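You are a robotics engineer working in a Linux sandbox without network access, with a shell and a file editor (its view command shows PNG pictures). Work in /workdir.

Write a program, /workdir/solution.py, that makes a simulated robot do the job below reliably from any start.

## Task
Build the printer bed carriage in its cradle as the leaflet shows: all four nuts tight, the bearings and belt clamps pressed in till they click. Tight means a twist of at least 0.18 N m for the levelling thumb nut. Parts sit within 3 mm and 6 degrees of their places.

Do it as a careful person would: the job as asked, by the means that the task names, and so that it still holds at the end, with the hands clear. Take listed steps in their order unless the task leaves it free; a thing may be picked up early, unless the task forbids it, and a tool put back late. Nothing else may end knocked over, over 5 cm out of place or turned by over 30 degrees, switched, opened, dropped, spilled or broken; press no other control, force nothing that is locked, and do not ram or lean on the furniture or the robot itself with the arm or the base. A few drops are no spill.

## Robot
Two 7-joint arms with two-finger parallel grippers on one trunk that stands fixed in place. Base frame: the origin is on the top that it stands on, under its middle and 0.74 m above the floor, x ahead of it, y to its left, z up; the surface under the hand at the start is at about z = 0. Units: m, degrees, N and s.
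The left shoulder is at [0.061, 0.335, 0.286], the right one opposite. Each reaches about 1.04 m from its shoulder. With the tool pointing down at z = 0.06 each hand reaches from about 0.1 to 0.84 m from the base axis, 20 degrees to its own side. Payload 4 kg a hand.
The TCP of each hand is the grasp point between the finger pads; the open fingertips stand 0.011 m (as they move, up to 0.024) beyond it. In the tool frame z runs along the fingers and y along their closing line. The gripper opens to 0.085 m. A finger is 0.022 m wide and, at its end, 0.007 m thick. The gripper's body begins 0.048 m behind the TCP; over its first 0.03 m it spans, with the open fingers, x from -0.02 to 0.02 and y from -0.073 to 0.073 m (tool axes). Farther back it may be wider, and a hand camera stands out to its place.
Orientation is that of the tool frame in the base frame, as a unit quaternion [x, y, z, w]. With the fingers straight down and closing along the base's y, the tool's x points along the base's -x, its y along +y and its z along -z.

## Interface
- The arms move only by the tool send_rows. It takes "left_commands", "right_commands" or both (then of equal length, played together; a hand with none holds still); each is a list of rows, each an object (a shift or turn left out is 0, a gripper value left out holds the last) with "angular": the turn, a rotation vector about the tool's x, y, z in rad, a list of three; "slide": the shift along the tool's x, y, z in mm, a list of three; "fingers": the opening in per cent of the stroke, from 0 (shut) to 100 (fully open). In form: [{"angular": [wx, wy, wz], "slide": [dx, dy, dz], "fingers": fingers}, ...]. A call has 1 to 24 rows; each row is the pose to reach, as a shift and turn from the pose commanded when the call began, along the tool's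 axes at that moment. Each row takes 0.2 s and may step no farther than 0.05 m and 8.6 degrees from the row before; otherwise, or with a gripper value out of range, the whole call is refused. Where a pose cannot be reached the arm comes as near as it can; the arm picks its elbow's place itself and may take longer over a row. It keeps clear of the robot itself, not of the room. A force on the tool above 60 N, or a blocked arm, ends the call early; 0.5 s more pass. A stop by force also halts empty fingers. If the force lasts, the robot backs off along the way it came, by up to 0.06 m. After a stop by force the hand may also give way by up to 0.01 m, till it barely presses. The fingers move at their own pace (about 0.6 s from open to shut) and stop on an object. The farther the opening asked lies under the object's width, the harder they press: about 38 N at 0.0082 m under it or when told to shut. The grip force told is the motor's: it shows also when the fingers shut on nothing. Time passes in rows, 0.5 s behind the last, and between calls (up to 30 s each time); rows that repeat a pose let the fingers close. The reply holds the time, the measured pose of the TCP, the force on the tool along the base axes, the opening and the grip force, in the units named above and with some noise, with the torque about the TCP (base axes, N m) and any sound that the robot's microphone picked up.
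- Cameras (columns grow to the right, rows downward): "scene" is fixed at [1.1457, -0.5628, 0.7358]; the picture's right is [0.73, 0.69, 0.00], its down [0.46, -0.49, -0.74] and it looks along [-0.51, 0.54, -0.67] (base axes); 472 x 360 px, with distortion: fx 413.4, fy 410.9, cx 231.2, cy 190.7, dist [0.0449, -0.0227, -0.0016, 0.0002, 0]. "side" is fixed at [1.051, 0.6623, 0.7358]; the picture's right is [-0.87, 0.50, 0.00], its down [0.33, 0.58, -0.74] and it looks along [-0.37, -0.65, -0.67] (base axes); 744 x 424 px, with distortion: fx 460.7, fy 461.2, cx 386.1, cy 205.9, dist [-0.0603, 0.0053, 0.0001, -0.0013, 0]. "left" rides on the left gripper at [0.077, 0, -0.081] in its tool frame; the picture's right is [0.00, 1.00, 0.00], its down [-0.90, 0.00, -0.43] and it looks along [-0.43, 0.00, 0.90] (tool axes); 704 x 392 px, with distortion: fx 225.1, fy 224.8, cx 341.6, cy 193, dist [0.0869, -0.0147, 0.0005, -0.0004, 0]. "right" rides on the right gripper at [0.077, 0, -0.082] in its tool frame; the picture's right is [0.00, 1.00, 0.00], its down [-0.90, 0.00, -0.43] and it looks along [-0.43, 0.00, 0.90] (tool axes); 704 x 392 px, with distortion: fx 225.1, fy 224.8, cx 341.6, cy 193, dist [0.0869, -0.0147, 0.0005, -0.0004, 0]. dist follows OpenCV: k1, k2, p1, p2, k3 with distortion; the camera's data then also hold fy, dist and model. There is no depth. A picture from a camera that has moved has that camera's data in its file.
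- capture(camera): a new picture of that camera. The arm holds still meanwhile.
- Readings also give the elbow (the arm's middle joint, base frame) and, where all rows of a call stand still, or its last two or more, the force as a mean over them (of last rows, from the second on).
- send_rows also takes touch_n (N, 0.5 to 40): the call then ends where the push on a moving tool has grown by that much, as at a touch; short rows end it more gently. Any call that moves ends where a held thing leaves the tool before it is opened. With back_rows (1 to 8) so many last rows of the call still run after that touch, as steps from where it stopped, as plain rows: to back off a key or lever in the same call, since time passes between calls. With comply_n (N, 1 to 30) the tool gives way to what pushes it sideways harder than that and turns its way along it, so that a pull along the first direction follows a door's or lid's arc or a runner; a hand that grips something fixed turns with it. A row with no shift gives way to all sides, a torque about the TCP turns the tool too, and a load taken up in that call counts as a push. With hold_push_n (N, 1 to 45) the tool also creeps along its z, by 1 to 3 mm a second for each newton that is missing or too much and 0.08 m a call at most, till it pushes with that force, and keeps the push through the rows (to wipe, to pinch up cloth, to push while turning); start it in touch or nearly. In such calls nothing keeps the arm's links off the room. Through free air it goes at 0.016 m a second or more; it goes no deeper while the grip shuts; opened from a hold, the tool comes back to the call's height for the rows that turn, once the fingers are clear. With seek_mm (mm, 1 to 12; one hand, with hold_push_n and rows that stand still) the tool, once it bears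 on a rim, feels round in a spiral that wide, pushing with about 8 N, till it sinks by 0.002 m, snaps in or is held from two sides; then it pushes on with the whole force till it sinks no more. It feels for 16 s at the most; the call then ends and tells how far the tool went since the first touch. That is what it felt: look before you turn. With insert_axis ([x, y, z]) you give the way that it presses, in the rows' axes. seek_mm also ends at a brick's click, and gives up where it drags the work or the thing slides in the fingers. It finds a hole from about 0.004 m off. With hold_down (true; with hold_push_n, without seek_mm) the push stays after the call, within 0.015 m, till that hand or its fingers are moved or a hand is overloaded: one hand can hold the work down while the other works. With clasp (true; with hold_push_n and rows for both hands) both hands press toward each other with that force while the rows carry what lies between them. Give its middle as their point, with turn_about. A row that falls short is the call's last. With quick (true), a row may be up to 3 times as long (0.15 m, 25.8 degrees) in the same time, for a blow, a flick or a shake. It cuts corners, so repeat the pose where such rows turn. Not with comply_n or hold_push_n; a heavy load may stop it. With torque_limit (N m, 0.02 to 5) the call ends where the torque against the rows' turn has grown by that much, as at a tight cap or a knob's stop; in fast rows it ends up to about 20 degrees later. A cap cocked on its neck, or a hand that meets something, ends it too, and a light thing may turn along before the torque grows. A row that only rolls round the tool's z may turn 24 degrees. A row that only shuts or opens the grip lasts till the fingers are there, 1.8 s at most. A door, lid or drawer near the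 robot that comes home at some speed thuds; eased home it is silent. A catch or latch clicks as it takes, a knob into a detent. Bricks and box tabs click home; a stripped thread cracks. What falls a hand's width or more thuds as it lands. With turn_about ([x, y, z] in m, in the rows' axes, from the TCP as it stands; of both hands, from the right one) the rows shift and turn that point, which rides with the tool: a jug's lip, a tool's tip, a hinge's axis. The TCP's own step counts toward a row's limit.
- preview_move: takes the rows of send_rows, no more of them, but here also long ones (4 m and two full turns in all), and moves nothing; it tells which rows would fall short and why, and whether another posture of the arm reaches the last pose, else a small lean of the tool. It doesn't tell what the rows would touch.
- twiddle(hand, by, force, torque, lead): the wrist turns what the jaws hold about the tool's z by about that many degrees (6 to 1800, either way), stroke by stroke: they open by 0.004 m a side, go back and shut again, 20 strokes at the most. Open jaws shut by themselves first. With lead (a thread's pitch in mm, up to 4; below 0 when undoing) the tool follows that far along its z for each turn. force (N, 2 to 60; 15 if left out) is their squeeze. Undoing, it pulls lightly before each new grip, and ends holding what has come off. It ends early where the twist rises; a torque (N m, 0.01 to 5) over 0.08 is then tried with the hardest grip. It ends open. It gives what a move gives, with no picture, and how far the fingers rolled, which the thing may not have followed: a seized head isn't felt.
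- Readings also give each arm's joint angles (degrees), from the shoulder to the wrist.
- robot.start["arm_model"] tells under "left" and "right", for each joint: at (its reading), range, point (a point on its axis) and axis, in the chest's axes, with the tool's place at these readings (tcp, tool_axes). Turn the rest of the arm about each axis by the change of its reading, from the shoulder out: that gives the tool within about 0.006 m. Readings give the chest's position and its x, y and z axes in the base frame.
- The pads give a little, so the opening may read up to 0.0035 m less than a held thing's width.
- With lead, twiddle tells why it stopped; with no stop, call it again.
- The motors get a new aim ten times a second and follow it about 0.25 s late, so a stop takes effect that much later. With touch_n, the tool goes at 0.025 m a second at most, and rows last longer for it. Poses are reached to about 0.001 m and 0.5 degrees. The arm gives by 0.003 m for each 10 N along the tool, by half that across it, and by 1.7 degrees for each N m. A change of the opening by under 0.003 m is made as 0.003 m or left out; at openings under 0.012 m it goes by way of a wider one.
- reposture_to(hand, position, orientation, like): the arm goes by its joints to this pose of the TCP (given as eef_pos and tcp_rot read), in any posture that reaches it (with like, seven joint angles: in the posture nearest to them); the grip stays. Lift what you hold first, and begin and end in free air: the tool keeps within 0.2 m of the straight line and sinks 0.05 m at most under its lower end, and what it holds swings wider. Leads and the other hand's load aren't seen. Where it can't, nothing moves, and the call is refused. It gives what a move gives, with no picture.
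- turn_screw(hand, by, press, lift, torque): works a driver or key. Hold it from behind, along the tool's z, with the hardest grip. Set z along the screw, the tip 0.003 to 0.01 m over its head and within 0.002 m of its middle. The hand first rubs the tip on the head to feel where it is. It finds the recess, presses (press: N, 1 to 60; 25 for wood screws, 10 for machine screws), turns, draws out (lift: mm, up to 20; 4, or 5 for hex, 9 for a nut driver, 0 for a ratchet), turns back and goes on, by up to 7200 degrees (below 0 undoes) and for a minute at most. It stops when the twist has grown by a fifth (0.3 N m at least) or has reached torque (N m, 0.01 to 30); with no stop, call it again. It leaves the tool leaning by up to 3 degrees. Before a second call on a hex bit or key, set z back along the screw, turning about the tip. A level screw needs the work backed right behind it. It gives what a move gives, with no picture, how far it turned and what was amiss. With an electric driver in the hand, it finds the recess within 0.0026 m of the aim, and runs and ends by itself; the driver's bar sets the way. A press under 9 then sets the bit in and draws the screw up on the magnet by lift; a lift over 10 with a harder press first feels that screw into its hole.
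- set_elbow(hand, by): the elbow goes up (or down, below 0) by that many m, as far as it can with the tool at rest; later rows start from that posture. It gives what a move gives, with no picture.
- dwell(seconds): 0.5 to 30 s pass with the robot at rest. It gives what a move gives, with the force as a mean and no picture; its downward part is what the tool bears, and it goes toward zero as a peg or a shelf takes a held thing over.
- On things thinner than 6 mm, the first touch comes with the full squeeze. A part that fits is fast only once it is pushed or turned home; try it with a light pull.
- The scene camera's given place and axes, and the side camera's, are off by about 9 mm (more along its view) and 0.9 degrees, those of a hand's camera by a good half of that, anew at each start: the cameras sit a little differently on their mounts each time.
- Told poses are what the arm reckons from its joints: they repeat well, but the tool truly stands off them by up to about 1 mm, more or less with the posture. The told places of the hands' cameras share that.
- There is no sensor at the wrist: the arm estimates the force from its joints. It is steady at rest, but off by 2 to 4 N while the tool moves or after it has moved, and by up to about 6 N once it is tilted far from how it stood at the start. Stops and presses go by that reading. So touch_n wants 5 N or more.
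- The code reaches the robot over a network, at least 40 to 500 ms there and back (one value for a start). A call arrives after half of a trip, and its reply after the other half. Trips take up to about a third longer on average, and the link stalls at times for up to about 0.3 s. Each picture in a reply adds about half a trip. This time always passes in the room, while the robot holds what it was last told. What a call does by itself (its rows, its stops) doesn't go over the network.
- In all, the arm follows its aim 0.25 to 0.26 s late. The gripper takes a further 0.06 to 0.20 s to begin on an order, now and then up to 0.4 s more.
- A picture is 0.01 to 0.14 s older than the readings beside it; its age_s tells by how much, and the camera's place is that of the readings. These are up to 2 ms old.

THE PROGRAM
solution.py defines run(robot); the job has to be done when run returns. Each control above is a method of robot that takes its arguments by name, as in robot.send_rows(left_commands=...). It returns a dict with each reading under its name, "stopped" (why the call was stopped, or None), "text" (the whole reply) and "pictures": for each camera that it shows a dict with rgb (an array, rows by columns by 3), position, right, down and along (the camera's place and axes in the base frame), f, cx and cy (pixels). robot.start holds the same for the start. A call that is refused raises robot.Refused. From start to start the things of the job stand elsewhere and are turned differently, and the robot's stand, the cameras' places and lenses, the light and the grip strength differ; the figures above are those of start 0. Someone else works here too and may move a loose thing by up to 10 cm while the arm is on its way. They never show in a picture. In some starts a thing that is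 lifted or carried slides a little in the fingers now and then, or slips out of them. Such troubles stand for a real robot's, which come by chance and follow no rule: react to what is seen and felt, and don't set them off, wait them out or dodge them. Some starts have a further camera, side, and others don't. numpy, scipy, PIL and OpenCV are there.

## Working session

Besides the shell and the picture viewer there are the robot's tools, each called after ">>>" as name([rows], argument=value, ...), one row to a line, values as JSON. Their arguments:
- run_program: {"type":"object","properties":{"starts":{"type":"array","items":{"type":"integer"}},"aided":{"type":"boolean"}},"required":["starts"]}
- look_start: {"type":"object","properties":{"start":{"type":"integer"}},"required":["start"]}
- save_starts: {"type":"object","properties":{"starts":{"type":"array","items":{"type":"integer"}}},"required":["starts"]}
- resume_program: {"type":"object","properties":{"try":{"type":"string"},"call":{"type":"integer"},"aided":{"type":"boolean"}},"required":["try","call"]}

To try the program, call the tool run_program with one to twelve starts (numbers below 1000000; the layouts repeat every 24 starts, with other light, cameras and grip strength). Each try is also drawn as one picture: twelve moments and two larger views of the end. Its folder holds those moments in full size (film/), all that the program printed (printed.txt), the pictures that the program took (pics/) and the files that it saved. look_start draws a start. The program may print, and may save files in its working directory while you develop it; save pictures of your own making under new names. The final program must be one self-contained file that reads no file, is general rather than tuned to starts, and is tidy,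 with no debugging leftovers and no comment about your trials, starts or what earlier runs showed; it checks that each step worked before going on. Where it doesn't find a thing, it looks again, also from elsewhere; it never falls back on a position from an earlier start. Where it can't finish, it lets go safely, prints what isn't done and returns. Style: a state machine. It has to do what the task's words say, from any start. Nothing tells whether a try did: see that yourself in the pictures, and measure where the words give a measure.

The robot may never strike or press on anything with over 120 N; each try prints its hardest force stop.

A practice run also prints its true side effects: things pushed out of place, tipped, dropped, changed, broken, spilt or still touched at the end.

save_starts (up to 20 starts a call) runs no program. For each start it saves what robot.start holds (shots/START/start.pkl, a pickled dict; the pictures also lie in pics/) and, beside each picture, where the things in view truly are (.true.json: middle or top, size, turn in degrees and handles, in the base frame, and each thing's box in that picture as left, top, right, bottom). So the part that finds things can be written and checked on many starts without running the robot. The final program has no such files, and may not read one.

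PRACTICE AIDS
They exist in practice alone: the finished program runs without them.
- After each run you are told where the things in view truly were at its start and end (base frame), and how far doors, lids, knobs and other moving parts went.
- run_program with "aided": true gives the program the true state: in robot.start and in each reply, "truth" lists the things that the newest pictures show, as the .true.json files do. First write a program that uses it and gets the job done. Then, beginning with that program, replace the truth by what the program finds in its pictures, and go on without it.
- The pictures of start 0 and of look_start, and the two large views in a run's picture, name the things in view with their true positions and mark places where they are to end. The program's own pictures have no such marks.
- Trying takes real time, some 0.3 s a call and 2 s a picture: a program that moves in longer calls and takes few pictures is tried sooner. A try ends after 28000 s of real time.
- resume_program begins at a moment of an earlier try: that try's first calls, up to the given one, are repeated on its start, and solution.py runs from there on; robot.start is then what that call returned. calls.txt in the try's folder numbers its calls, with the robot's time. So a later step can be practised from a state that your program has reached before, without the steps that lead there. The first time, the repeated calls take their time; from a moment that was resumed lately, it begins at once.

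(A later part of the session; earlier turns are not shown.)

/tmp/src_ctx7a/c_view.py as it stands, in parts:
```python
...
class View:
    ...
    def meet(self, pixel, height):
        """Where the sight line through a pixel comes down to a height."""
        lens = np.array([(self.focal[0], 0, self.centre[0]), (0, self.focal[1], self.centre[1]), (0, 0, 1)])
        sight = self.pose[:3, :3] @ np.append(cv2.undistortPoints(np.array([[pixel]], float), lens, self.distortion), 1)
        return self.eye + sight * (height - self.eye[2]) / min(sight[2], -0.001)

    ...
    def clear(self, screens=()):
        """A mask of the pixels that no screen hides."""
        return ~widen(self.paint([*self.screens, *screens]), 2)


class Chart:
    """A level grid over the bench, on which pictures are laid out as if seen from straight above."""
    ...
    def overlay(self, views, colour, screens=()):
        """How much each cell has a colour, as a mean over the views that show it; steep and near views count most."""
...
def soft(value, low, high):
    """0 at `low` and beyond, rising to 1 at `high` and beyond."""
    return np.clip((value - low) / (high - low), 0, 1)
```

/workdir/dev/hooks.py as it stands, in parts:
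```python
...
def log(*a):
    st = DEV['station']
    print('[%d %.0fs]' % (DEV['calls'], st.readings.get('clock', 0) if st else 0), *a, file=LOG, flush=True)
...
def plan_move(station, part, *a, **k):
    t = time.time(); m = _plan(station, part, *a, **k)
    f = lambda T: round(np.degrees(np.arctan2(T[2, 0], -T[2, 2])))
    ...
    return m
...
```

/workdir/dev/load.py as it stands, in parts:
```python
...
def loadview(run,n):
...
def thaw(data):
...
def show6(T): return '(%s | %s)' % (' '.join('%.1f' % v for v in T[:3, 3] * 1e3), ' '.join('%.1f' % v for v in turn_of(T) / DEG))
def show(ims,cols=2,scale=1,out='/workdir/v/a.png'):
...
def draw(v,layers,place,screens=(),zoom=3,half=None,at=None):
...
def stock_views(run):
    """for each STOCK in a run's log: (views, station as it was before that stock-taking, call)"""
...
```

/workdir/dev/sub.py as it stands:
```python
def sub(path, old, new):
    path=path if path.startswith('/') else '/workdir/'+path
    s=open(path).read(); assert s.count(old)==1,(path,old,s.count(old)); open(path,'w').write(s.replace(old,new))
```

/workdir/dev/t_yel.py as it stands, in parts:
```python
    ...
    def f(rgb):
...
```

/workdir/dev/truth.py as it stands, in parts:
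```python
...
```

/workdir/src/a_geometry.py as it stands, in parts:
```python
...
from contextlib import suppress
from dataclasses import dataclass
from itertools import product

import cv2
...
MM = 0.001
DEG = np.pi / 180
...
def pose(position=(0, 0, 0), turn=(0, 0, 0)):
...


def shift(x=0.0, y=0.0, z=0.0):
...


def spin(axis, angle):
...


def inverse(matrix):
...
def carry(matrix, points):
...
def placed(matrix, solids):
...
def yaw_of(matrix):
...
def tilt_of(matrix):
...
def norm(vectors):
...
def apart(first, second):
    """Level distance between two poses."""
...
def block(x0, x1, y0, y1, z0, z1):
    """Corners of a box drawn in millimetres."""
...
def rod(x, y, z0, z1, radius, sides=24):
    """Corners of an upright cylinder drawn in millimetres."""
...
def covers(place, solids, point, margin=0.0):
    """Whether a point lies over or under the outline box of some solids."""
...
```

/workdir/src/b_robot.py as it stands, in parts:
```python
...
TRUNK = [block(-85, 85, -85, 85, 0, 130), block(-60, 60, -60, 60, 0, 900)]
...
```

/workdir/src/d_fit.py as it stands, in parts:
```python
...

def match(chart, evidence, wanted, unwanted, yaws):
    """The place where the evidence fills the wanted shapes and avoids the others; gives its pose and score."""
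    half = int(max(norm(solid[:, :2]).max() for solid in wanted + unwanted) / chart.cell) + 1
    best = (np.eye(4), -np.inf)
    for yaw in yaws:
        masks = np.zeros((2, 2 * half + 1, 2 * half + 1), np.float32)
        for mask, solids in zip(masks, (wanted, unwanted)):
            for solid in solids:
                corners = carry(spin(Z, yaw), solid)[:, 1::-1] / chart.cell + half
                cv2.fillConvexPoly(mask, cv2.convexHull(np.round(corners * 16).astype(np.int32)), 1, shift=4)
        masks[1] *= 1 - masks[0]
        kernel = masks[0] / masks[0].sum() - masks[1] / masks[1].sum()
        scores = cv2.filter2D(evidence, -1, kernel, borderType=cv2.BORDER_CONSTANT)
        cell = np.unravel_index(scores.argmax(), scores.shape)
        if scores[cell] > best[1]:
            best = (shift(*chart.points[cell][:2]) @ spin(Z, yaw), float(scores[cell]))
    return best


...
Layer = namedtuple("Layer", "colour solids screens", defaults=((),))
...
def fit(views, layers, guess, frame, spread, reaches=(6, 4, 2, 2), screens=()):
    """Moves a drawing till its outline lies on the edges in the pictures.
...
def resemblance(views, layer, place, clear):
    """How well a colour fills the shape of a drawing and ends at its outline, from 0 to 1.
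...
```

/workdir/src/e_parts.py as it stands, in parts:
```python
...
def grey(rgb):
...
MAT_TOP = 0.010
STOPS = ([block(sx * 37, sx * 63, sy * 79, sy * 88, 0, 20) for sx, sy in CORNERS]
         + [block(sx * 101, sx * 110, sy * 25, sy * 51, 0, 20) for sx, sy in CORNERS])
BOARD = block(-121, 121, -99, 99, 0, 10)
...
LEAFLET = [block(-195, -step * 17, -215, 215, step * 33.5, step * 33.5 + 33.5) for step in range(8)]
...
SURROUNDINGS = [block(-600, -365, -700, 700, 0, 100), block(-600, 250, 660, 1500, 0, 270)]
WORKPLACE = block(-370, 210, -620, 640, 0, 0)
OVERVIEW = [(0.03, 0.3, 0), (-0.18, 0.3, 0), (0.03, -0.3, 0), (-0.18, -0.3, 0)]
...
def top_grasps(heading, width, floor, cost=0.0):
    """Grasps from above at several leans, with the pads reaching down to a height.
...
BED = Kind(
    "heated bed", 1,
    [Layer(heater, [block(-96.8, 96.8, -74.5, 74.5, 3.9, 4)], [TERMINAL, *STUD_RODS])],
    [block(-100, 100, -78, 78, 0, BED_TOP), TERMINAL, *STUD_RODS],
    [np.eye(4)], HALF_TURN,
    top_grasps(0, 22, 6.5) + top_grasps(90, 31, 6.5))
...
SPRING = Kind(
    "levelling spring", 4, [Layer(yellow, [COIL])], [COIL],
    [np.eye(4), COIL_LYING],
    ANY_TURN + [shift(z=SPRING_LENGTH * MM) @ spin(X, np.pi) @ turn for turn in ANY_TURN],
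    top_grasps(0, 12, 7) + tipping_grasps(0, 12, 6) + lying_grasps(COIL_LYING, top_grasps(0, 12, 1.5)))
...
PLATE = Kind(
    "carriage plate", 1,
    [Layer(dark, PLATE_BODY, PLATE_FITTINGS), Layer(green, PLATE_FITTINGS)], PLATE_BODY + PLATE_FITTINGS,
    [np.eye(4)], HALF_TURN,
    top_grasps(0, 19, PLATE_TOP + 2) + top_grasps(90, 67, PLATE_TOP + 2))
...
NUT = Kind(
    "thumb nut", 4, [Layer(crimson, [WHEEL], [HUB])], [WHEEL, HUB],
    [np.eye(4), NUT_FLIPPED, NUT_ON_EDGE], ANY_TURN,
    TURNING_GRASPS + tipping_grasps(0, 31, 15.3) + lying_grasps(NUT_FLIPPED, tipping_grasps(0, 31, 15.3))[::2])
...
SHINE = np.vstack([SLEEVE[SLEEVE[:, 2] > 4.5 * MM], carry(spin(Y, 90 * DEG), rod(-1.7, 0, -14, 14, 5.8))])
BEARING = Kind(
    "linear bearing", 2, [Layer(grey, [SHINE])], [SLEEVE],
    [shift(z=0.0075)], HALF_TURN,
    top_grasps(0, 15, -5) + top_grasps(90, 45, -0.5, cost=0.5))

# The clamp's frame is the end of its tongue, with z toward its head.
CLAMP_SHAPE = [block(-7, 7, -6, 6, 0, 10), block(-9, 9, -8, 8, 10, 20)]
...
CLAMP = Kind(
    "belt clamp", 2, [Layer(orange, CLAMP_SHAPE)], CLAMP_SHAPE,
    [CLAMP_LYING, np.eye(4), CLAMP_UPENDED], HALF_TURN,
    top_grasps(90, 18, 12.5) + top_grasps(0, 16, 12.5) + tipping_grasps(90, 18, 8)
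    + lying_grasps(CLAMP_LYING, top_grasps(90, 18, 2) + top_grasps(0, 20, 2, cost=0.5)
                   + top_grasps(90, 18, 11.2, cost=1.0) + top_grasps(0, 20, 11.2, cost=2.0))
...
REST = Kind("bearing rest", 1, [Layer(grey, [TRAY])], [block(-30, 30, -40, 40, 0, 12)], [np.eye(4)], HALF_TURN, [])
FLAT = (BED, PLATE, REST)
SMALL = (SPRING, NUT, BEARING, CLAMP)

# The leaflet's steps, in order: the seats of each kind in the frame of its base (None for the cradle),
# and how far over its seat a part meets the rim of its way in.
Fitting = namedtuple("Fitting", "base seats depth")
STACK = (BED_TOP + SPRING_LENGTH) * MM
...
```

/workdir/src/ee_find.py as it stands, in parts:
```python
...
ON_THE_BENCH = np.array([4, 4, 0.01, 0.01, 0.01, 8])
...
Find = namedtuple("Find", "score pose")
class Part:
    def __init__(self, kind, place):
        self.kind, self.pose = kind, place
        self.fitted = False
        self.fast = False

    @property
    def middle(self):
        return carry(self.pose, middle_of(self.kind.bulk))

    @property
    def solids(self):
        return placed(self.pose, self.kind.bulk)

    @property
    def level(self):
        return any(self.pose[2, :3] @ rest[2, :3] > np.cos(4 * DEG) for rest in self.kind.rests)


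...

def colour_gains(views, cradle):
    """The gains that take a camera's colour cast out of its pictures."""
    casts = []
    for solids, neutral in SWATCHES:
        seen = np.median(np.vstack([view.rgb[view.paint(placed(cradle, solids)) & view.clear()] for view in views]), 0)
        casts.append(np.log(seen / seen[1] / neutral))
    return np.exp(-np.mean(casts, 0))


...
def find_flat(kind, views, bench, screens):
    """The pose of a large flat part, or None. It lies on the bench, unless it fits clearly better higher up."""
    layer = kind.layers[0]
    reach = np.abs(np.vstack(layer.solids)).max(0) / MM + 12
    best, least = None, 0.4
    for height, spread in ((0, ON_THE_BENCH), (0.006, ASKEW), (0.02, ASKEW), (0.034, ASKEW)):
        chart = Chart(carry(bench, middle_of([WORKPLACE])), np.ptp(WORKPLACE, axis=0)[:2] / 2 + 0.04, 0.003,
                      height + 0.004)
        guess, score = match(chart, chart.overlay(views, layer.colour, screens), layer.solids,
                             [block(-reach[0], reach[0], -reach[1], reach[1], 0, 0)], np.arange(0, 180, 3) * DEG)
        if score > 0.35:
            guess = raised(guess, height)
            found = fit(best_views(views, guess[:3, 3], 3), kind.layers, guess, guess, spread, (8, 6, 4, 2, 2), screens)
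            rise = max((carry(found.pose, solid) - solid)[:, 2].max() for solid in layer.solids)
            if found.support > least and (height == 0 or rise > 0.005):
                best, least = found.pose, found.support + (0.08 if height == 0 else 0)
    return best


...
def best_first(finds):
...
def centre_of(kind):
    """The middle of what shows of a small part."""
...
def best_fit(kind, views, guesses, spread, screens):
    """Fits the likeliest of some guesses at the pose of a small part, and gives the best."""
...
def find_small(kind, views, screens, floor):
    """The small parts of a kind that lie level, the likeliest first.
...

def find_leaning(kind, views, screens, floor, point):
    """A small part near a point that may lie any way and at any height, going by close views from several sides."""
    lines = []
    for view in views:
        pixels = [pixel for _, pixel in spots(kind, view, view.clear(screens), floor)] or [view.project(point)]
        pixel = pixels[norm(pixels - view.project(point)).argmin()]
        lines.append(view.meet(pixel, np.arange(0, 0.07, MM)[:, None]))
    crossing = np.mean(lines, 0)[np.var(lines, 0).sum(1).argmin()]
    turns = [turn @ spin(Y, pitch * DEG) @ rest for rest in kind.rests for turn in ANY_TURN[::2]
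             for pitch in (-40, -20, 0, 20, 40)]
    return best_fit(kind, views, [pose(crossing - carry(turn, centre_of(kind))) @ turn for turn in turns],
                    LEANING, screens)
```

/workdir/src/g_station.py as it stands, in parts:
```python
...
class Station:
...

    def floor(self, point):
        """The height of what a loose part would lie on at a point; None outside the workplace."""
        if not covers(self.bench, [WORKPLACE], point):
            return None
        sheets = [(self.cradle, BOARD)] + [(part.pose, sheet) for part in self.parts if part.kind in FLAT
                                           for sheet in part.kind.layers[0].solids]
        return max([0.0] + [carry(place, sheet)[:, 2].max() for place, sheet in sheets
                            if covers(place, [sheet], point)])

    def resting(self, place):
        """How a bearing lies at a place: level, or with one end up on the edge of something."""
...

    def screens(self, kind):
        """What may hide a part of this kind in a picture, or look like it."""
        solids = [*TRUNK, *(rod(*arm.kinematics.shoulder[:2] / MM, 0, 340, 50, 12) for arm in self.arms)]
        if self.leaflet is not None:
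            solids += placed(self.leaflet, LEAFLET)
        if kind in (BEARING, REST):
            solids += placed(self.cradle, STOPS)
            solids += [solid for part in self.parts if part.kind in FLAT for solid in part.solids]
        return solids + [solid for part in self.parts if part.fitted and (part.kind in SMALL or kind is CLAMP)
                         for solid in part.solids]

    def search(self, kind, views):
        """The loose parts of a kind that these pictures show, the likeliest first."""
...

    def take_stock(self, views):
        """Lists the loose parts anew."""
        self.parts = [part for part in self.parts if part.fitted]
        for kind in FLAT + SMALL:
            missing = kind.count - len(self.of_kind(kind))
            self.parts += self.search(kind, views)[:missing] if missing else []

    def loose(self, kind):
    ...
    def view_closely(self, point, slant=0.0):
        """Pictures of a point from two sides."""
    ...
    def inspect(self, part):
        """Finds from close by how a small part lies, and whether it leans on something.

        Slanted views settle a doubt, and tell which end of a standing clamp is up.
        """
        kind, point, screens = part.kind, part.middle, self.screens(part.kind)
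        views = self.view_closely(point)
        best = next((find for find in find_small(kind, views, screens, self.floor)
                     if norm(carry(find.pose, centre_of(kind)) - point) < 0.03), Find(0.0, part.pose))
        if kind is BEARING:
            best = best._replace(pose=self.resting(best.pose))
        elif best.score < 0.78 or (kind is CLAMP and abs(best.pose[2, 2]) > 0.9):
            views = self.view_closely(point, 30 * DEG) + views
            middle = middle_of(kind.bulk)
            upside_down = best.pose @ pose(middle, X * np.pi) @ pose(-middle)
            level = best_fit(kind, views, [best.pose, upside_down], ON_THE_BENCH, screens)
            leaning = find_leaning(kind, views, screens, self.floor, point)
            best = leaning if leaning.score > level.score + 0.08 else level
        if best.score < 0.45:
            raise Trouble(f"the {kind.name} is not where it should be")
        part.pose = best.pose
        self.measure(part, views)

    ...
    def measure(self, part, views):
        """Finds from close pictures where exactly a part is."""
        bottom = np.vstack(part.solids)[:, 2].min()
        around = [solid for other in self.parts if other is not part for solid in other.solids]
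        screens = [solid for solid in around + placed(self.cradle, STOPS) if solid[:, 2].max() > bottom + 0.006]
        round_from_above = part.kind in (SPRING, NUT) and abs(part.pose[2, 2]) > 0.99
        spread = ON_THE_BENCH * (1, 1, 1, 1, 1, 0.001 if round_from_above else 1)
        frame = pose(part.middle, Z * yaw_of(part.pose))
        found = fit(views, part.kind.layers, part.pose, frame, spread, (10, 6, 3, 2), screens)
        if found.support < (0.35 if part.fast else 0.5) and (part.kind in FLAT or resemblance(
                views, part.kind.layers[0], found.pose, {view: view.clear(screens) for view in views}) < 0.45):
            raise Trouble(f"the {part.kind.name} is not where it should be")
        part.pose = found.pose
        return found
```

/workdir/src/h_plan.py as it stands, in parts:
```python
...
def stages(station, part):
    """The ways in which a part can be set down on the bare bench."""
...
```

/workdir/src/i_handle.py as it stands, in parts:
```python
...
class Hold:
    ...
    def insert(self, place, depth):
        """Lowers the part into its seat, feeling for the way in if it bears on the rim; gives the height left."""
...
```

View /workdir/v/a.png

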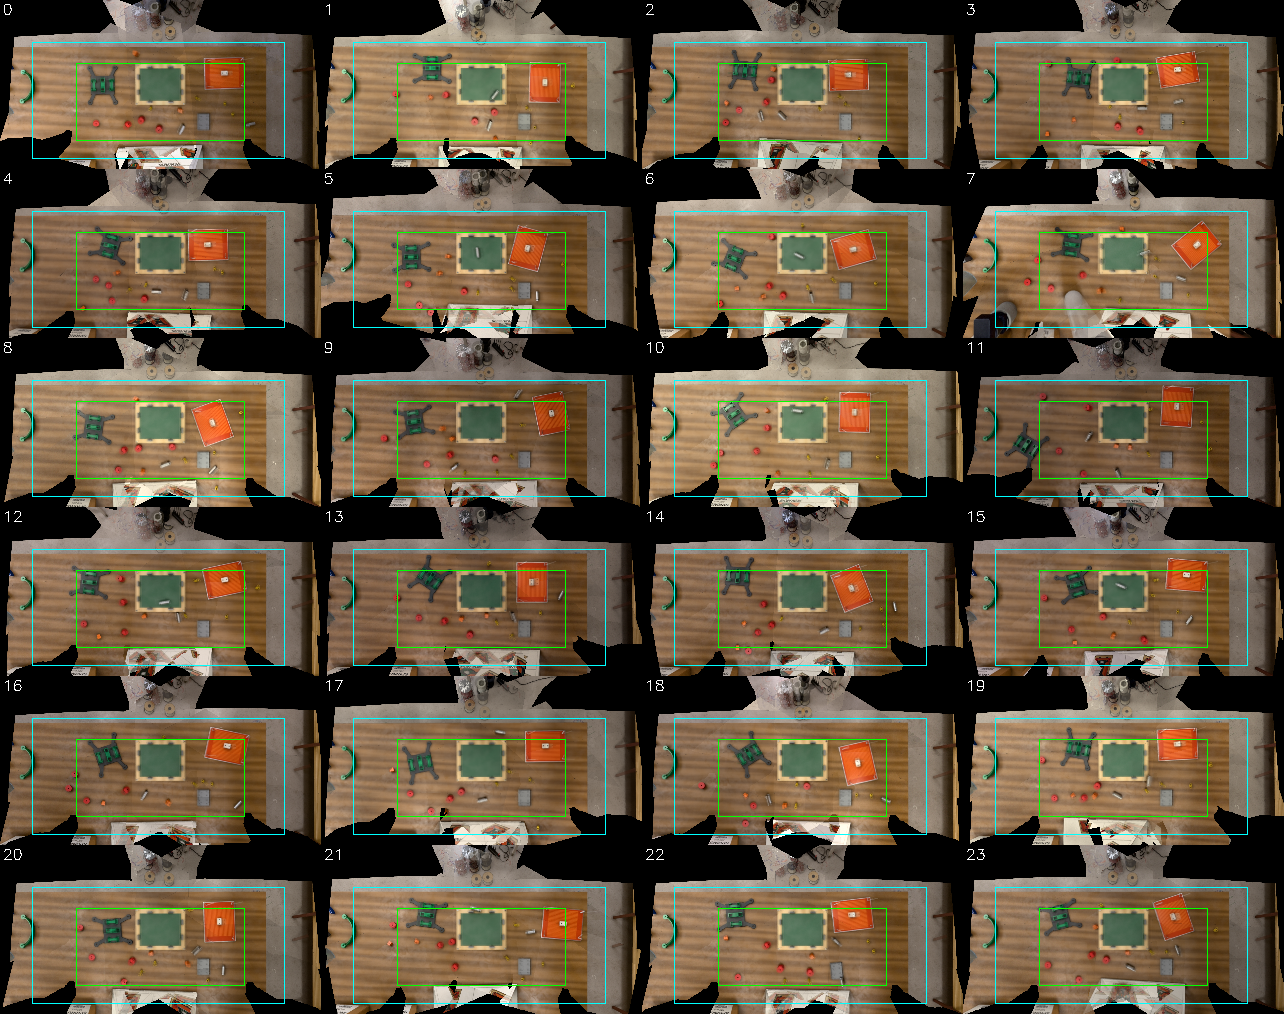

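```bash
cd /workdir && cp -r src /tmp/src_ctx9a && grep -n "INSPECT\|TROUBLE\|STOCK\|STATE\|view " runs/028_start112/log.txt | sed -n '/28[0-9] 5/,$p' | head -40 | cut -c1-200; grep -n "INSPECT\|TROUBLE\|STOCK\|STATE" runs/028_start111/log.txt | tail -n +95 | head -30 | cut -c1-200; cat > /tmp/f5.py <<'E'
import sys; sys.path.insert(0,'/workdir/dev')
from load import *
import load
def steel(rgb):
    bright = cv2.morphologyEx(rgb[..., 0], cv2.MORPH_CLOSE, np.ones((5, 5), np.uint8))
    return grey(rgb) * soft(bright / np.percentile(rgb[::4, ::4, 0], 75), LO, HI)
def cases():
    for d in sorted(glob.glob('/workdir/runs/02[378]_*')):
        run=d.split('/')[-1]; cur=[]
        for l in open(d+'/log.txt'):
            if ' STATE ' in l or ' PLAN ' in l: cur=[]
            m=re.search(r'\] view (\d+) ',l)
            if m: cur.append(int(m.group(1)))
            if ' measure linear' in l and len(cur) in (1,2): yield run,list(cur); cur=[0]*5
            if ' sight ' in l: cur=[0]*5
R={}
for run,ns in cases():
    vs=[loadview(run,n) for n in ns]; st=thaw(vs[-1].state); mid=np.mean([v.meet(v.centre-[0,22],0.01) for v in vs],0)
    if not st.loose(BEARING): continue
    part=min(st.loose(BEARING),key=lambda p:norm(p.middle-mid)); p0=part.pose
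    ts=[t for t in vs[-1].truth or [] if 'linear' in t['name'] and norm(np.array(t['centre'])-part.middle)<0.01]
    if not ts: continue
    t=ts[0]
    for name,col,LO,HI in (('grey',grey,0,0),('s55',steel,.55,.8),('s45',steel,.45,.7),('s65',steel,.65,.85)):
        BEARING.layers[0]=Layer(col,[SHINE]); part.pose=p0
        for v in vs: v.maps={}
        try: f=st.measure(part,vs)
        except Trouble: print(run,ns,name,'fail'); continue
        e=inverse(part.pose)[:3,:3]@(part.middle-t['centre'])*1e3
        R.setdefault((len(ns),name),[]).append((abs(e[0]),norm(e[1:]),abs((yaw_of(part.pose)/DEG-t['yaw']+45)%90-45),f.support,resemblance(vs,BEARING.layers[0],part.pose,{v:v.clear() for v in vs})))
for k in sorted(R): a=np.array(R[k]); print(k,len(a),'mean',a.mean(0),'max',a[:,:3].max(0),'min',a[:,3:].min(0))
E
python3 /tmp/f5.py
```

```text
310:[286 537s] view 52 right
316:[289 543s] TROUBLE injected drop
317:[289 543s] STATE recover thumb nut
320:[291 546s] STATE survey thumb nut
324:[296 560s] view 53 left
327:[300 566s] view 54 left
331:[305 578s] view 55 right
334:[309 584s] view 56 right
336:[312 590s] view 57 right
337:[312 590s] STOCK res(456,-244,6/0) nut(441,338,7/0) nut(571,395,6/0) nut(502,424,6/0) nut(647,-16,52/89) bea(420,-414,7/0) bea(472,49,7/0) cla(430,255,8/89) cla(436,-67,10/179)
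340:[312 590s] STATE inspect_part thumb nut
343:[316 600s] view 58 right
347:[321 613s] view 59 right
349:[321 613s] INSPECT thumb nut 0.81 tilt 0 level True mid [647.67  -9.95  43.5 ] truth ([0.646, -0.012, 0.054], 2.0, 17)
350:[321 613s] STATE set_aside thumb nut
351:[321 613s] TROUBLE no hand can take the thumb nut to its place
352:[321 613s] STATE recover thumb nut
353:[321 613s] STATE survey thumb nut
358:[327 633s] view 60 left
361:[331 640s] view 61 left
365:[336 652s] view 62 right
368:[340 657s] view 63 right
370:[343 663s] view 64 right
371:[343 663s] STOCK res(455,-244,6/0) nut(442,338,7/0) nut(502,424,6/0) nut(571,394,6/0) nut(647,-16,52/89) bea(420,-414,8/0) bea(472,48,8/0) cla(430,255,8/89) cla(436,-68,10/179)
374:[343 663s] STATE inspect_part thumb nut
377:[347 673s] view 65 right
381:[352 686s] view 66 right
383:[352 686s] INSPECT thumb nut 0.81 tilt 0 level True mid [647.75  -9.99  43.5 ] truth ([0.646, -0.012, 0.054], 2.0, 17)
384:[352 686s] STATE set_aside thumb nut
385:[352 686s] TROUBLE no hand can take the thumb nut to its place
386:[352 686s] STATE recover thumb nut
387:[352 686s] STATE survey thumb nut
392:[358 706s] view 67 left
395:[362 712s] view 68 left
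400:[368 726s] view 69 right
402:[371 730s] view 70 right
404:[374 736s] view 71 right
405:[374 736s] STOCK res(455,-244,6/0) nut(442,338,7/0) nut(571,394,6/0) nut(501,424,6/0) nut(647,-16,52/89) bea(421,-414,7/0) bea(472,48,7/0) cla(430,255,8/89) cla(436,-68,10/179)
408:[374 736s] STATE inspect_part thumb nut
411:[378 745s] view 72 right
1439:[1341 3104s] STATE inspect_part linear bearing
1450:[1352 3135s] INSPECT linear bearing 0.92 0.40 tilt 0 level True mid [ 649.02 -139.47    7.5 ] truth ([0.649, -0.14, 0.008], -63.0, 154)
1451:[1352 3135s] STATE fit_part linear bearing
1475:[1373 3180s] TROUBLE injected drop
1476:[1373 3180s] STATE recover linear bearing
1479:[1375 3183s] STATE survey linear bearing
1494:[1394 3226s] STOCK res(505,-194,6/0) cla(474,67,8/89) cla(435,263,8/89)
1497:[1394 3226s] STATE look_again linear bearing
1528:[1434 3315s] STOCK res(505,-195,6/0) bea(678,-90,18/0) cla(436,264,8/89) cla(477,69,8/90)
1531:[1434 3315s] STATE inspect_part linear bearing
1539:[1443 3341s] INSPECT linear bearing 0.39 tilt 0 level True mid [677.72 -89.75  17.5 ] truth ([0.668, -0.077, 0.021], -41.0, 140)
1540:[1443 3341s] TROUBLE the linear bearing is not where it should be
1541:[1443 3341s] STATE recover linear bearing
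1542:[1443 3341s] STATE survey linear bearing
1558:[1463 3391s] STOCK res(505,-194,6/0) cla(436,265,8/89) cla(475,68,8/89)
1561:[1463 3391s] STATE look_again linear bearing
1592:[1503 3481s] STOCK res(505,-195,6/0) bea(679,-89,18/0) cla(477,69,8/90) cla(436,265,8/89)
1595:[1503 3481s] STATE inspect_part linear bearing
1603:[1512 3506s] INSPECT linear bearing 0.38 tilt 0 level True mid [678.56 -89.19  17.5 ] truth ([0.668, -0.077, 0.021], -41.0, 140)
1604:[1512 3506s] TROUBLE the linear bearing is not where it should be
1605:[1512 3506s] STATE recover linear bearing
1606:[1512 3506s] STATE survey linear bearing
1622:[1532 3557s] STOCK res(505,-194,6/0) cla(475,68,8/89) cla(435,263,8/89)
1625:[1532 3557s] STATE look_again linear bearing
1656:[1572 3647s] STOCK res(505,-195,6/0) bea(678,-90,18/0) cla(436,265,8/89) cla(477,69,8/90)
1659:[1572 3647s] STATE inspect_part linear bearing
1667:[1581 3672s] INSPECT linear bearing 0.37 tilt 0 level True mid [677.55 -89.61  17.5 ] truth ([0.668, -0.077, 0.021], -41.0, 140)
1668:[1581 3672s] TROUBLE the linear bearing is not where it should be
1669:[1581 3672s] STATE recover linear bearing
1670:[1581 3672s] STATE survey linear bearing
028_start115 [107] s65 fail
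028_start115 [125] s65 fail
(1, 'grey') 89 mean [0.672 0.813 0.706 0.742 0.826] max [3.46  2.257 2.845] min [0.365 0.645]
(1, 's45') 89 mean [0.74  0.836 0.752 0.743 0.832] max [8.935 2.27  3.294] min [0.371 0.677]
(1, 's55') 89 mean [0.765 0.934 0.675 0.722 0.79 ] max [9.118 3.004 2.693] min [0.314 0.482]
(1, 's65') 87 mean [0.772 1.01  0.693 0.66  0.745] max [9.12  3.848 2.323] min [0.282 0.458]
(2, 'grey') 86 mean [0.473 0.867 0.84  0.696 0.855] max [4.918 4.631 7.55 ] min [0.408 0.473]
(2, 's45') 86 mean [0.473 0.885 0.747 0.69  0.845] max [4.923 4.62  7.412] min [0.364 0.443]
(2, 's55') 86 mean [0.438 1.004 0.853 0.644 0.799] max [1.797 4.649 8.579] min [0.308 0.514]
(2, 's65') 86 mean [0.474 1.122 0.955 0.573 0.744] max [4.955 4.629 9.383] min [0.246 0.418]
```

```bash
cd /workdir && python3 - <<'E'
s=open('/tmp/f5.py').read()
s=s.replace("(('grey',grey,0,0),('s55',steel,.55,.8),('s45',steel,.45,.7),('s65',steel,.65,.85))","(('grey',grey,0,0),('s45',steel,.45,.7))")
s=s.replace("        R.setdefault","        if abs(e[0])>2.5 or norm(e[1:])>3: print(run,ns,name,e); IM.append(draw(vs[0],BEARING.layers,part.pose,zoom=3,half=(50,40)))\n        R.setdefault").replace("R={}","R={};IM=[]")+"\nshow(IM,4,1)"
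open('/tmp/f6.py','w').write(s)
E
python3 /tmp/f6.py
```

```text
023_start15 [94] grey [ 3.46   0.144 -0.5  ]
023_start15 [94] s45 [-8.935  0.82  -0.5  ]
027_start70 [89, 90] grey [ 4.918  1.092 -4.5  ]
027_start70 [89, 90] s45 [ 4.923  1.048 -4.5  ]
(1, 'grey') 89 mean [0.672 0.813 0.706 0.742 0.826] max [3.46  2.257 2.845] min [0.365 0.645]
(1, 's45') 89 mean [0.74  0.836 0.752 0.743 0.832] max [8.935 2.27  3.294] min [0.371 0.677]
(2, 'grey') 86 mean [0.473 0.867 0.84  0.696 0.855] max [4.918 4.631 7.55 ] min [0.408 0.473]
(2, 's45') 86 mean [0.473 0.885 0.747 0.69  0.845] max [4.923 4.62  7.412] min [0.364 0.443]
```

View /workdir/v/a.png

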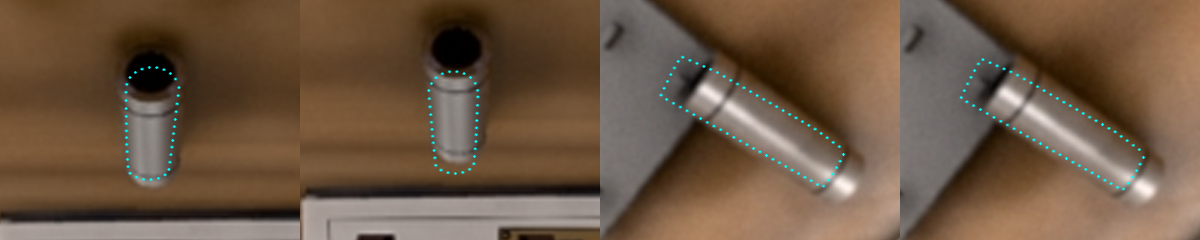

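```bash
cd /workdir && python3 - <<'E'
import sys; sys.path.insert(0,'dev')
from sub import sub
sub('src/a_geometry.py','from dataclasses import dataclass\n','from dataclasses import dataclass, replace\n')
sub('src/e_parts.py','WORKPLACE = block(-370, 210, -620, 640, 0, 0)','WORKPLACE = block(-370, 210, -550, 640, 0, 0)')
sub('src/e_parts.py','''    top_grasps(0, 15, -5) + top_grasps(90, 45, -0.5, cost=0.5))
''','''    top_grasps(0, 15, -5) + top_grasps(90, 45, -0.5, cost=0.5))
BRIGHT_BEARING = replace(BEARING, layers=[Layer(pale, [SHINE])])
''')
sub('src/ee_find.py','''    @property
    def level(self):''','''    @property
    def bottom(self):
        return np.vstack(self.solids)[:, 2].min()

    @property
    def looks(self):
        """The kind to look for: on the grey plate, a bearing stands out only by its brightness."""
        return BRIGHT_BEARING if self.kind is BEARING and self.bottom > MAT_TOP + STACK else self.kind

    @property
    def level(self):''')
sub('src/ee_find.py','''def find_leaning(kind, views''','''def find_upon(kind, views, screens, base):
    """The likeliest place of a small part that lies on the bed or the plate, going by its colour alone."""
    lying = Part(kind, shift(z=placed(base.pose, base.kind.bulk)[0][:, 2].max()) @ kind.rests[0])
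    layer = lying.looks.layers[0]
    shape = placed(lying.pose, layer.solids)
    reach = np.abs(np.vstack(shape)).max(0) / MM + 5
    chart = Chart(base.middle, 0.11, 0.0015, np.vstack(shape)[:, 2].mean())
    place, score = match(chart, chart.overlay(views, layer.colour, screens(kind, lying.bottom)), shape,
                         [block(-reach[0], reach[0], -reach[1], reach[1], 0, 0)], np.arange(0, 180, 10) * DEG)
    return Find(score, place @ lying.pose)


def find_leaning(kind, views''')
sub('src/g_station.py','''                                           for sheet in part.kind.layers[0].solids]''','''                                           for layer in part.kind.layers for sheet in layer.solids]''')
sub('src/g_station.py','''    def screens(self, kind):
        """What may hide a part of this kind in a picture, or look like it."""''','''    def screens(self, kind, bottom=0.0):
        """What may hide a part of this kind in a picture, or look like it; on the plate, only small parts do."""''')
sub('src/g_station.py','''        return solids + [solid for part in self.parts if part.fitted and (part.kind in SMALL or kind is CLAMP)
                         for solid in part.solids]
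''','''        return solids + [solid for part in self.parts if part.fitted and (part.kind in SMALL or kind is CLAMP)
                         for solid in part.solids]
''')
E
sed -n '/def screens/,/def search/p' src/g_station.py
```

```text
    def screens(self, kind, bottom=0.0):
        """What may hide a part of this kind in a picture, or look like it; on the plate, only small parts do."""
        solids = [*TRUNK, *(rod(*arm.kinematics.shoulder[:2] / MM, 0, 340, 50, 12) for arm in self.arms)]
        if self.leaflet is not None:
            solids += placed(self.leaflet, LEAFLET)
        if kind in (BEARING, REST):
            solids += placed(self.cradle, STOPS)
            solids += [solid for part in self.parts if part.kind in FLAT for solid in part.solids]
        return solids + [solid for part in self.parts if part.fitted and (part.kind in SMALL or kind is CLAMP)
                         for solid in part.solids]

    def search(self, kind, views):
```

```bash
cd /workdir && python3 - <<'E'
import sys; sys.path.insert(0,'dev')
from sub import sub
sub('src/g_station.py','''        """What may hide a part of this kind in a picture, or look like it; on the plate, only small parts do."""
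''','''        """What may hide a part of this kind in a picture, or look like it, but for fitted parts under its bottom."""
        parts = [part for part in self.parts if not (part.fitted and part.bottom < bottom - 0.002)]
''')
sub('src/g_station.py','''            solids += [solid for part in self.parts if part.kind in FLAT for solid in part.solids]
        return solids + [solid for part in self.parts if part.fitted and (part.kind in SMALL or kind is CLAMP)
''','''            solids += [solid for part in parts if part.kind in FLAT for solid in part.solids]
        return solids + [solid for part in parts if part.fitted and (part.kind in SMALL or kind is CLAMP)
''')
E
cat > dev/t_upon.py <<'E'
from load import *
CASES=(('028_start107',1138,BEARING,(664,49,45)),('028_start111',1373,BEARING,(668,-77,21)),('028_start112',289,NUT,(646,-12,54)),('028_start115',1160,BEARING,(703,-43,21)),('028_start117',647,NUT,(628,74,20)),('028_start101',1333,CLAMP,(718,-53,50)),('028_start106',1730,CLAMP,(666,-137,21)),('028_start99',1047,BEARING,(0,0,0)),('028_start102',842,NUT,(0,0,0)))
for run,call,kind,pt in CASES:
    pt=np.array(pt)*1e-3; k=0
    for vs,st,c in stock_views(run):
        if c>=call:
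            k+=1; t=time.time()
            out=[find_upon(kind,vs,st.screens,b) for b in st.parts if b.fitted and b.kind in FLAT]
            print(run,kind.name,len(vs),pt*1e3,' | '.join('%.2f %s'%(f.score,np.round(Part(kind,f.pose).middle*1e3)) for f in out),'%.1fs'%(time.time()-t))
            if k==2: break
E
cd dev; python3 t_upon.py
```

```text
028_start107 linear bearing 5 [664.  49.  45.] 0.20 [763. 133.  21.] | 0.70 [664.  49.  45.] 0.1s
028_start107 linear bearing 10 [664.  49.  45.] 0.20 [610. 157.  21.] | 0.77 [662.  48.  45.] 0.2s
028_start111 linear bearing 5 [668. -77.  21.] 0.75 [669. -76.  21.] | 0.26 [670. -69.  45.] 0.1s
028_start111 linear bearing 10 [668. -77.  21.] 0.75 [666. -75.  21.] | 0.29 [635.  17.  45.] 0.2s
028_start112 thumb nut 5 [646. -12.  54.] 0.46 [653.  -8.  20.] | 0.72 [648. -10.  44.] 0.1s
028_start112 thumb nut 5 [646. -12.  54.] 0.46 [652.  -8.  20.] | 0.72 [648. -10.  44.] 0.1s
028_start115 linear bearing 5 [703. -43.  21.] 0.20 [696. -42.  21.] | 0.14 [ 759. -119.   45.] 0.1s
028_start115 linear bearing 10 [703. -43.  21.] 0.32 [700. -40.  21.] | 0.35 [632. -88.  45.] 0.2s
028_start117 thumb nut 5 [628.  74.  20.] 0.38 [619.  75.  20.] | 0.25 [724.  95.  44.] 0.1s
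028_start117 thumb nut 5 [628.  74.  20.] 0.39 [619.  74.  20.] | 0.25 [724.  95.  44.] 0.1s
028_start101 belt clamp 5 [718. -53.  50.] 0.66 [673. -84.  21.] | 0.69 [718. -51.  45.] 0.1s
028_start101 belt clamp 10 [718. -53.  50.] 0.54 [670. -96.  21.] | 0.60 [718. -51.  45.] 0.2s
028_start106 belt clamp 10 [ 666. -137.   21.] 0.53 [ 655. -168.   21.] | 0.56 [ 754. -134.   45.] 0.2s
028_start106 belt clamp 5 [ 666. -137.   21.] 0.63 [ 625. -137.   21.] | 0.49 [ 629. -134.   45.] 0.1s
028_start99 linear bearing 5 [0. 0. 0.] 0.49 [ 586. -118.   21.] | 0.24 [ 594. -128.   45.] 0.1s
028_start99 linear bearing 10 [0. 0. 0.] 0.21 [611.  58.  21.] | 0.49 [635. -33.  45.] 0.2s
028_start102 thumb nut 5 [0. 0. 0.] 0.06 [683. -23.  20.] | 0.07 [700. 100.  44.] 0.1s
028_start102 thumb nut 10 [0. 0. 0.] 0.18 [667. -22.  20.] | 0.22 [670. -43.  44.] 0.2s
```

```bash
cd /workdir && python3 - <<'E'
import sys,re; sys.path.insert(0,'dev')
from sub import sub
s=open('src/g_station.py').read()
a=s.index('    def screens(self'); b=s.index('    def take_stock')
s=s[:a]+'''    def screens(self, kind, bottom=0.0):
        """What may hide a part of this kind in a picture, or look like it, apart from what it lies on."""
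        solids = [*TRUNK, *(rod(*arm.kinematics.shoulder[:2] / MM, 0, 340, 50, 12) for arm in self.arms)]
        if self.leaflet is not None:
            solids += placed(self.leaflet, LEAFLET)
        if kind in (BEARING, REST):
            solids += placed(self.cradle, STOPS)
        for part in self.parts:
            if part.kind in SMALL:
                hides = part.fitted
            elif part.fitted:
                hides = kind in (BEARING, REST, CLAMP) and part.bottom > bottom - 0.002
            else:
                hides = kind in (BEARING, REST)
            solids += part.solids if hides else []
        return solids

    def search(self, kind, views):
        """The loose parts of a kind that these pictures show, the likeliest first."""
        if kind in FLAT:
            place = find_flat(kind, views, self.bench, self.screens(kind))
            return [] if place is None else [Part(kind, place)]
        fallen = [find_upon(kind, views, self.screens, base) for base in self.parts
                  if base.fitted and (kind, base.kind) in SHOWS_UPON]
        finds = find_small(kind, views, self.screens(kind), self.floor) + [find for find in fallen if find.score > 0.55]
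        return [Part(kind, place) for _, place in best_first(finds)]

'''+s[b:]
open('src/g_station.py','w').write(s)
sub('src/g_station.py','''        kind, point, screens = part.kind, part.middle, self.screens(part.kind)
        views = self.view_closely(point)
        best = next((find for find in find_small(kind, views, screens, self.floor)
                     if norm(carry(find.pose, centre_of(kind)) - point) < 0.03), Find(0.0, part.pose))
        if kind is BEARING:
            best = best._replace(pose=self.resting(best.pose))
        elif best.score < 0.78 or (kind is CLAMP and abs(best.pose[2, 2]) > 0.9):
''','''        kind, point, screens = part.looks, part.middle, self.screens(part.kind, part.bottom)
        views = self.view_closely(point)
        finds = [find for find in find_small(kind, views, screens, self.floor)
                 if apart(pose(carry(find.pose, centre_of(kind))), pose(point)) < 0.03]
        best = finds[0] if finds else best_fit(kind, views, [part.pose], ON_THE_BENCH, screens)
        if part.kind is BEARING:
            best = best._replace(pose=self.resting(best.pose))
        elif best.score < 0.78 or part.bottom > 0.012 or (kind is CLAMP and abs(best.pose[2, 2]) > 0.9):
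''')
sub('src/g_station.py','''        bottom = np.vstack(part.solids)[:, 2].min()
        around = [solid for other in self.parts if other is not part for solid in other.solids]
        screens = [solid for solid in around + placed(self.cradle, STOPS) if solid[:, 2].max() > bottom + 0.006]
''','''        layers, over_bottom = part.looks.layers, part.bottom + 0.006
        around = [solid for other in self.parts if other is not part for solid in other.solids]
        screens = [solid for solid in around + placed(self.cradle, STOPS) if solid[:, 2].max() > over_bottom]
''')
sub('src/g_station.py','found = fit(views, part.kind.layers, part.pose, frame','found = fit(views, layers, part.pose, frame')
sub('src/g_station.py','views, part.kind.layers[0], found.pose,','views, layers[0], found.pose,')
s=open('src/ee_find.py').read()
a=s.index('def find_upon'); b=s.index('def find_leaning')
s=s[:a]+'''def find_upon(kind, views, screens, base):
    """The likeliest place of a small part that has fallen onto the bed or the plate."""
    sheet = base.kind.bulk[0]
    lying = Part(kind, shift(z=carry(base.pose, sheet)[:, 2].max()) @ kind.rests[0])
    layer = lying.looks.layers[0]
    shape = placed(lying.pose, layer.solids)
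    reach = np.abs(np.vstack(shape)).max(0) / MM + 5
    chart = Chart(base.middle, 0.13, 0.0015, np.vstack(shape)[:, 2].mean())
    over_sheet = (np.abs(carry(inverse(base.pose), chart.points)) < sheet.max(0) + 0.01)[..., :2].all(-1)
    place, score = match(chart, chart.overlay(views, layer.colour, screens(kind, lying.bottom)) * over_sheet, shape,
                         [block(-reach[0], reach[0], -reach[1], reach[1], 0, 0)], np.arange(0, 180, 10) * DEG)
    return Find(score, place @ lying.pose)


'''+s[b:]
open('src/ee_find.py','w').write(s)
sub('src/e_parts.py','''SMALL = (SPRING, NUT, BEARING, CLAMP)
''','''SMALL = (SPRING, NUT, BEARING, CLAMP)

# Parts whose colours are much like the assembly's, and where on it they can still be made out.
SHOWS_UPON = ((BEARING, BED), (BEARING, PLATE), (CLAMP, PLATE))
''')
E
cd dev; python3 t_upon.py; cat > /tmp/f7.py <<'E'
import sys; sys.path.insert(0,'/workdir/dev')
from load import *
import load
IM=[]
for run,ns,call,kind in (('028_start112',[58,59],312,NUT),('028_start111',None,1434,BEARING)):
    for vs,st,c in stock_views(run):
        if c==call: break
    if ns is None: ns=[vs[-1].number+1,vs[-1].number+2]
    st.take_stock(vs); part=max(st.loose(kind),key=lambda p:p.middle[2]); print(run,'stock',part.middle*1e3,tilt_of(part.pose)/DEG)
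    close=[loadview(run,n) for n in ns]
    st.view_closely=lambda p,s=0: close
    st.inspect(part); print('  inspect',part.middle*1e3,tilt_of(part.pose)/DEG,yaw_of(part.pose)/DEG,[ (t['centre'],t['yaw'],t['tilt']) for t in close[-1].truth if kind.name in t['name'] and norm(part.middle-t['centre'])<.03])
    IM+=[draw(v,kind.layers,part.pose,zoom=3,half=(55,45)) for v in close]
    try: m=plan_move(st,part,stages(st,part)); print('  plan',m.grasp.width,show6(m.start),m.cost)
    except Trouble as e: print(e)
show(IM,4,1)
E
python3 /tmp/f7.py
```

```text
028_start107 linear bearing 5 [664.  49.  45.] 0.20 [762. 132.  21.] | 0.70 [663.  49.  45.] 0.2s
028_start107 linear bearing 10 [664.  49.  45.] 0.21 [764. -15.  21.] | 0.77 [663.  49.  45.] 0.3s
028_start111 linear bearing 5 [668. -77.  21.] 0.74 [667. -75.  21.] | 0.11 [758.  39.  45.] 0.2s
028_start111 linear bearing 10 [668. -77.  21.] 0.72 [665. -74.  21.] | 0.34 [635.  16.  45.] 0.3s
028_start112 thumb nut 5 [646. -12.  54.] 0.46 [653.  -7.  20.] | 0.72 [649.  -9.  44.] 0.2s
028_start112 thumb nut 5 [646. -12.  54.] 0.47 [653.  -7.  20.] | 0.72 [648.  -9.  44.] 0.1s
028_start115 linear bearing 5 [703. -43.  21.] 0.21 [695. -41.  21.] | 0.10 [757. -87.  45.] 0.1s
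028_start115 linear bearing 10 [703. -43.  21.] 0.29 [700. -41.  21.] | 0.33 [634. -85.  45.] 0.2s
028_start117 thumb nut 5 [628.  74.  20.] 0.39 [619.  75.  20.] | 0.09 [630.  56.  44.] 0.1s
028_start117 thumb nut 5 [628.  74.  20.] 0.39 [619.  75.  20.] | 0.09 [627.  57.  44.] 0.1s
028_start101 belt clamp 5 [718. -53.  50.] 0.65 [674. -84.  21.] | 0.69 [718. -52.  45.] 0.1s
028_start101 belt clamp 10 [718. -53.  50.] 0.54 [672. -92.  21.] | 0.60 [718. -52.  45.] 0.2s
028_start106 belt clamp 10 [ 666. -137.   21.] 0.53 [ 620. -118.   21.] | 0.60 [ 752. -126.   45.] 0.2s
028_start106 belt clamp 5 [ 666. -137.   21.] 0.63 [ 626. -137.   21.] | 0.56 [ 630. -126.   45.] 0.1s
028_start99 linear bearing 5 [0. 0. 0.] 0.24 [764.  36.  21.] | 0.10 [759. -62.  45.] 0.1s
028_start99 linear bearing 10 [0. 0. 0.] 0.21 [611.  59.  21.] | 0.51 [634. -33.  45.] 0.2s
028_start102 thumb nut 5 [0. 0. 0.] 0.06 [682. -23.  20.] | 0.01 [708.  66.  44.] 0.1s
028_start102 thumb nut 10 [0. 0. 0.] 0.17 [668. -23.  20.] | 0.04 [671.  68.  44.] 0.2s
028_start112 stock [646.714 -11.602  52.503] 1.935638736085189e-05
  inspect [646.228 -10.69   52.502] 0.00010453760160821028 63.989252539045594 [([0.646, -0.012, 0.054], 2.0, 17)]
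  plan 0.031 (646.2 -10.7 72.1 | 163.8 74.6 -0.0) 1.4005384557518417
028_start111 stock [665.165 -73.933  20.505] 0.0
  inspect [670.198 -79.861  38.787] 16.699252430127252 144.4175744803794 [([0.668, -0.077, 0.021], -41.0, 140)]
  plan 0.015 (672.8 -81.7 60.3 | -170.9 54.8 2.5) 1.509662271123215
```

```bash
cd /workdir && python3 - <<'E'
import sys,re; sys.path.insert(0,'dev')
from sub import sub
sub('src/d_fit.py','def match(chart, evidence, wanted, unwanted, yaws):','def match(chart, evidence, wanted, unwanted, yaws, allowed=True):')
sub('src/d_fit.py','scores = cv2.filter2D(evidence, -1, kernel, borderType=cv2.BORDER_CONSTANT)','scores = cv2.filter2D(evidence, -1, kernel, borderType=cv2.BORDER_CONSTANT) * allowed')
sub('src/ee_find.py','''    over_sheet = (np.abs(carry(inverse(base.pose), chart.points)) < sheet.max(0) + 0.01)[..., :2].all(-1)
    place, score = match(chart, chart.overlay(views, layer.colour, screens(kind, lying.bottom)) * over_sheet, shape,
                         [block(-reach[0], reach[0], -reach[1], reach[1], 0, 0)], np.arange(0, 180, 10) * DEG)
''','''    over_sheet = (np.abs(carry(inverse(base.pose), chart.points)) < sheet.max(0))[..., :2].all(-1)
    place, score = match(chart, chart.overlay(views, layer.colour, screens(kind, lying.bottom)), shape,
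                         [surround(shape, 5)], np.arange(0, 180, 10) * DEG, over_sheet)
''')
sub('src/ee_find.py','''    reach = np.abs(np.vstack(shape)).max(0) / MM + 5
''','')
sub('src/ee_find.py','''    reach = np.abs(np.vstack(layer.solids)).max(0) / MM + 12
''','')
sub('src/ee_find.py','''                             [block(-reach[0], reach[0], -reach[1], reach[1], 0, 0)], np.arange(0, 180, 3) * DEG)''','''                             [surround(layer.solids, 12)], np.arange(0, 180, 3) * DEG)''')
sub('src/ee_find.py','''def colour_gains(''','''def surround(solids, margin):
    """A flat box round some solids, with a margin in millimetres."""
    x, y, _ = np.abs(np.vstack(solids)).max(0) / MM + margin
    return block(-x, x, -y, y, 0, 0)


def colour_gains(''')
s=open('src/g_station.py').read()
a=s.index('    def floor(self'); b=s.index('    def screens(')
s=s[:a]+'''    def floor(self, point, ceiling=np.inf):
        """The height of what a loose part would lie on at a point, under a ceiling; None outside the workplace."""
        if not covers(self.bench, [WORKPLACE], point):
            return None
        sheets = [(self.cradle, BOARD)] + [(part.pose, sheet) for part in self.parts
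                                           if part.kind in FLAT and part.bottom < ceiling
                                           for layer in part.kind.layers for sheet in layer.solids]
        return max([0.0] + [carry(place, sheet)[:, 2].max() for place, sheet in sheets
                            if covers(place, [sheet], point)])

    def resting(self, place):
        """How a bearing lies at a place: level, or with one end up on the edge of something."""
        along = np.linspace(-0.022, 0.022, 23)
        heights = np.array([self.floor(point, place[2, 3]) or 0.0 for point in carry(place, np.outer(along, X))])
        slopes = np.arange(-20, 21) * 0.015
        middles = (heights - np.outer(slopes, along)).max(1)
        best = np.argmin(middles + 1e-4 * np.abs(slopes))
        return (shift(*place[:2, 3], middles[best]) @ spin(Z, yaw_of(place)) @ spin(Y, -np.arctan(slopes[best]))
                @ BEARING.rests[0])

'''+s[b:]
open('src/g_station.py','w').write(s)
sub('src/g_station.py','''        finds = [find for find in find_small(kind, views, screens, self.floor)
''','''        finds = [find for find in find_small(kind, views, screens, partial(self.floor, ceiling=point[2]))
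''')
sub('src/a_geometry.py','from itertools import product\n','from functools import partial\nfrom itertools import product\n')
E
cd dev; python3 t_upon.py | grep -v nut; python3 /tmp/f7.py
```

```text
028_start107 linear bearing 5 [664.  49.  45.] 0.20 [762. 132.  21.] | 0.70 [663.  49.  45.] 0.1s
028_start107 linear bearing 10 [664.  49.  45.] 0.21 [764. -15.  21.] | 0.77 [663.  49.  45.] 0.2s
028_start111 linear bearing 5 [668. -77.  21.] 0.78 [668. -77.  21.] | 0.05 [747.  54.  45.] 0.1s
028_start111 linear bearing 10 [668. -77.  21.] 0.74 [667. -75.  21.] | 0.34 [635.  16.  45.] 0.2s
028_start115 linear bearing 5 [703. -43.  21.] 0.21 [695. -41.  21.] | 0.04 [631. -99.  45.] 0.1s
028_start115 linear bearing 10 [703. -43.  21.] 0.29 [700. -41.  21.] | 0.33 [634. -85.  45.] 0.2s
028_start101 belt clamp 5 [718. -53.  50.] 0.65 [674. -84.  21.] | 0.69 [718. -52.  45.] 0.1s
028_start101 belt clamp 10 [718. -53.  50.] 0.54 [672. -92.  21.] | 0.60 [718. -52.  45.] 0.2s
028_start106 belt clamp 10 [ 666. -137.   21.] 0.53 [ 620. -118.   21.] | 0.41 [ 750. -126.   45.] 0.2s
028_start106 belt clamp 5 [ 666. -137.   21.] 0.63 [ 626. -137.   21.] | 0.45 [ 750. -126.   45.] 0.1s
028_start99 linear bearing 5 [0. 0. 0.] 0.24 [764.  36.  21.] | 0.04 [745.   7.  45.] 0.1s
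028_start99 linear bearing 10 [0. 0. 0.] 0.19 [ 762. -120.   21.] | 0.51 [634. -33.  45.] 0.2s
028_start112 stock [646.714 -11.602  52.503] 1.935638736085189e-05
  inspect [646.228 -10.69   52.502] 0.00010453760160821028 63.989252539045594 [([0.646, -0.012, 0.054], 2.0, 17)]
  plan 0.031 (646.2 -10.7 72.1 | 163.8 74.6 -0.0) 1.4005384557518417
028_start111 stock [666.665 -75.433  20.505] 0.0
  inspect [667.374 -76.951  21.074] 9.369357954719202 139.1998605469418 [([0.668, -0.077, 0.021], -41.0, 140)]
no hand can take the linear bearing to its place
```

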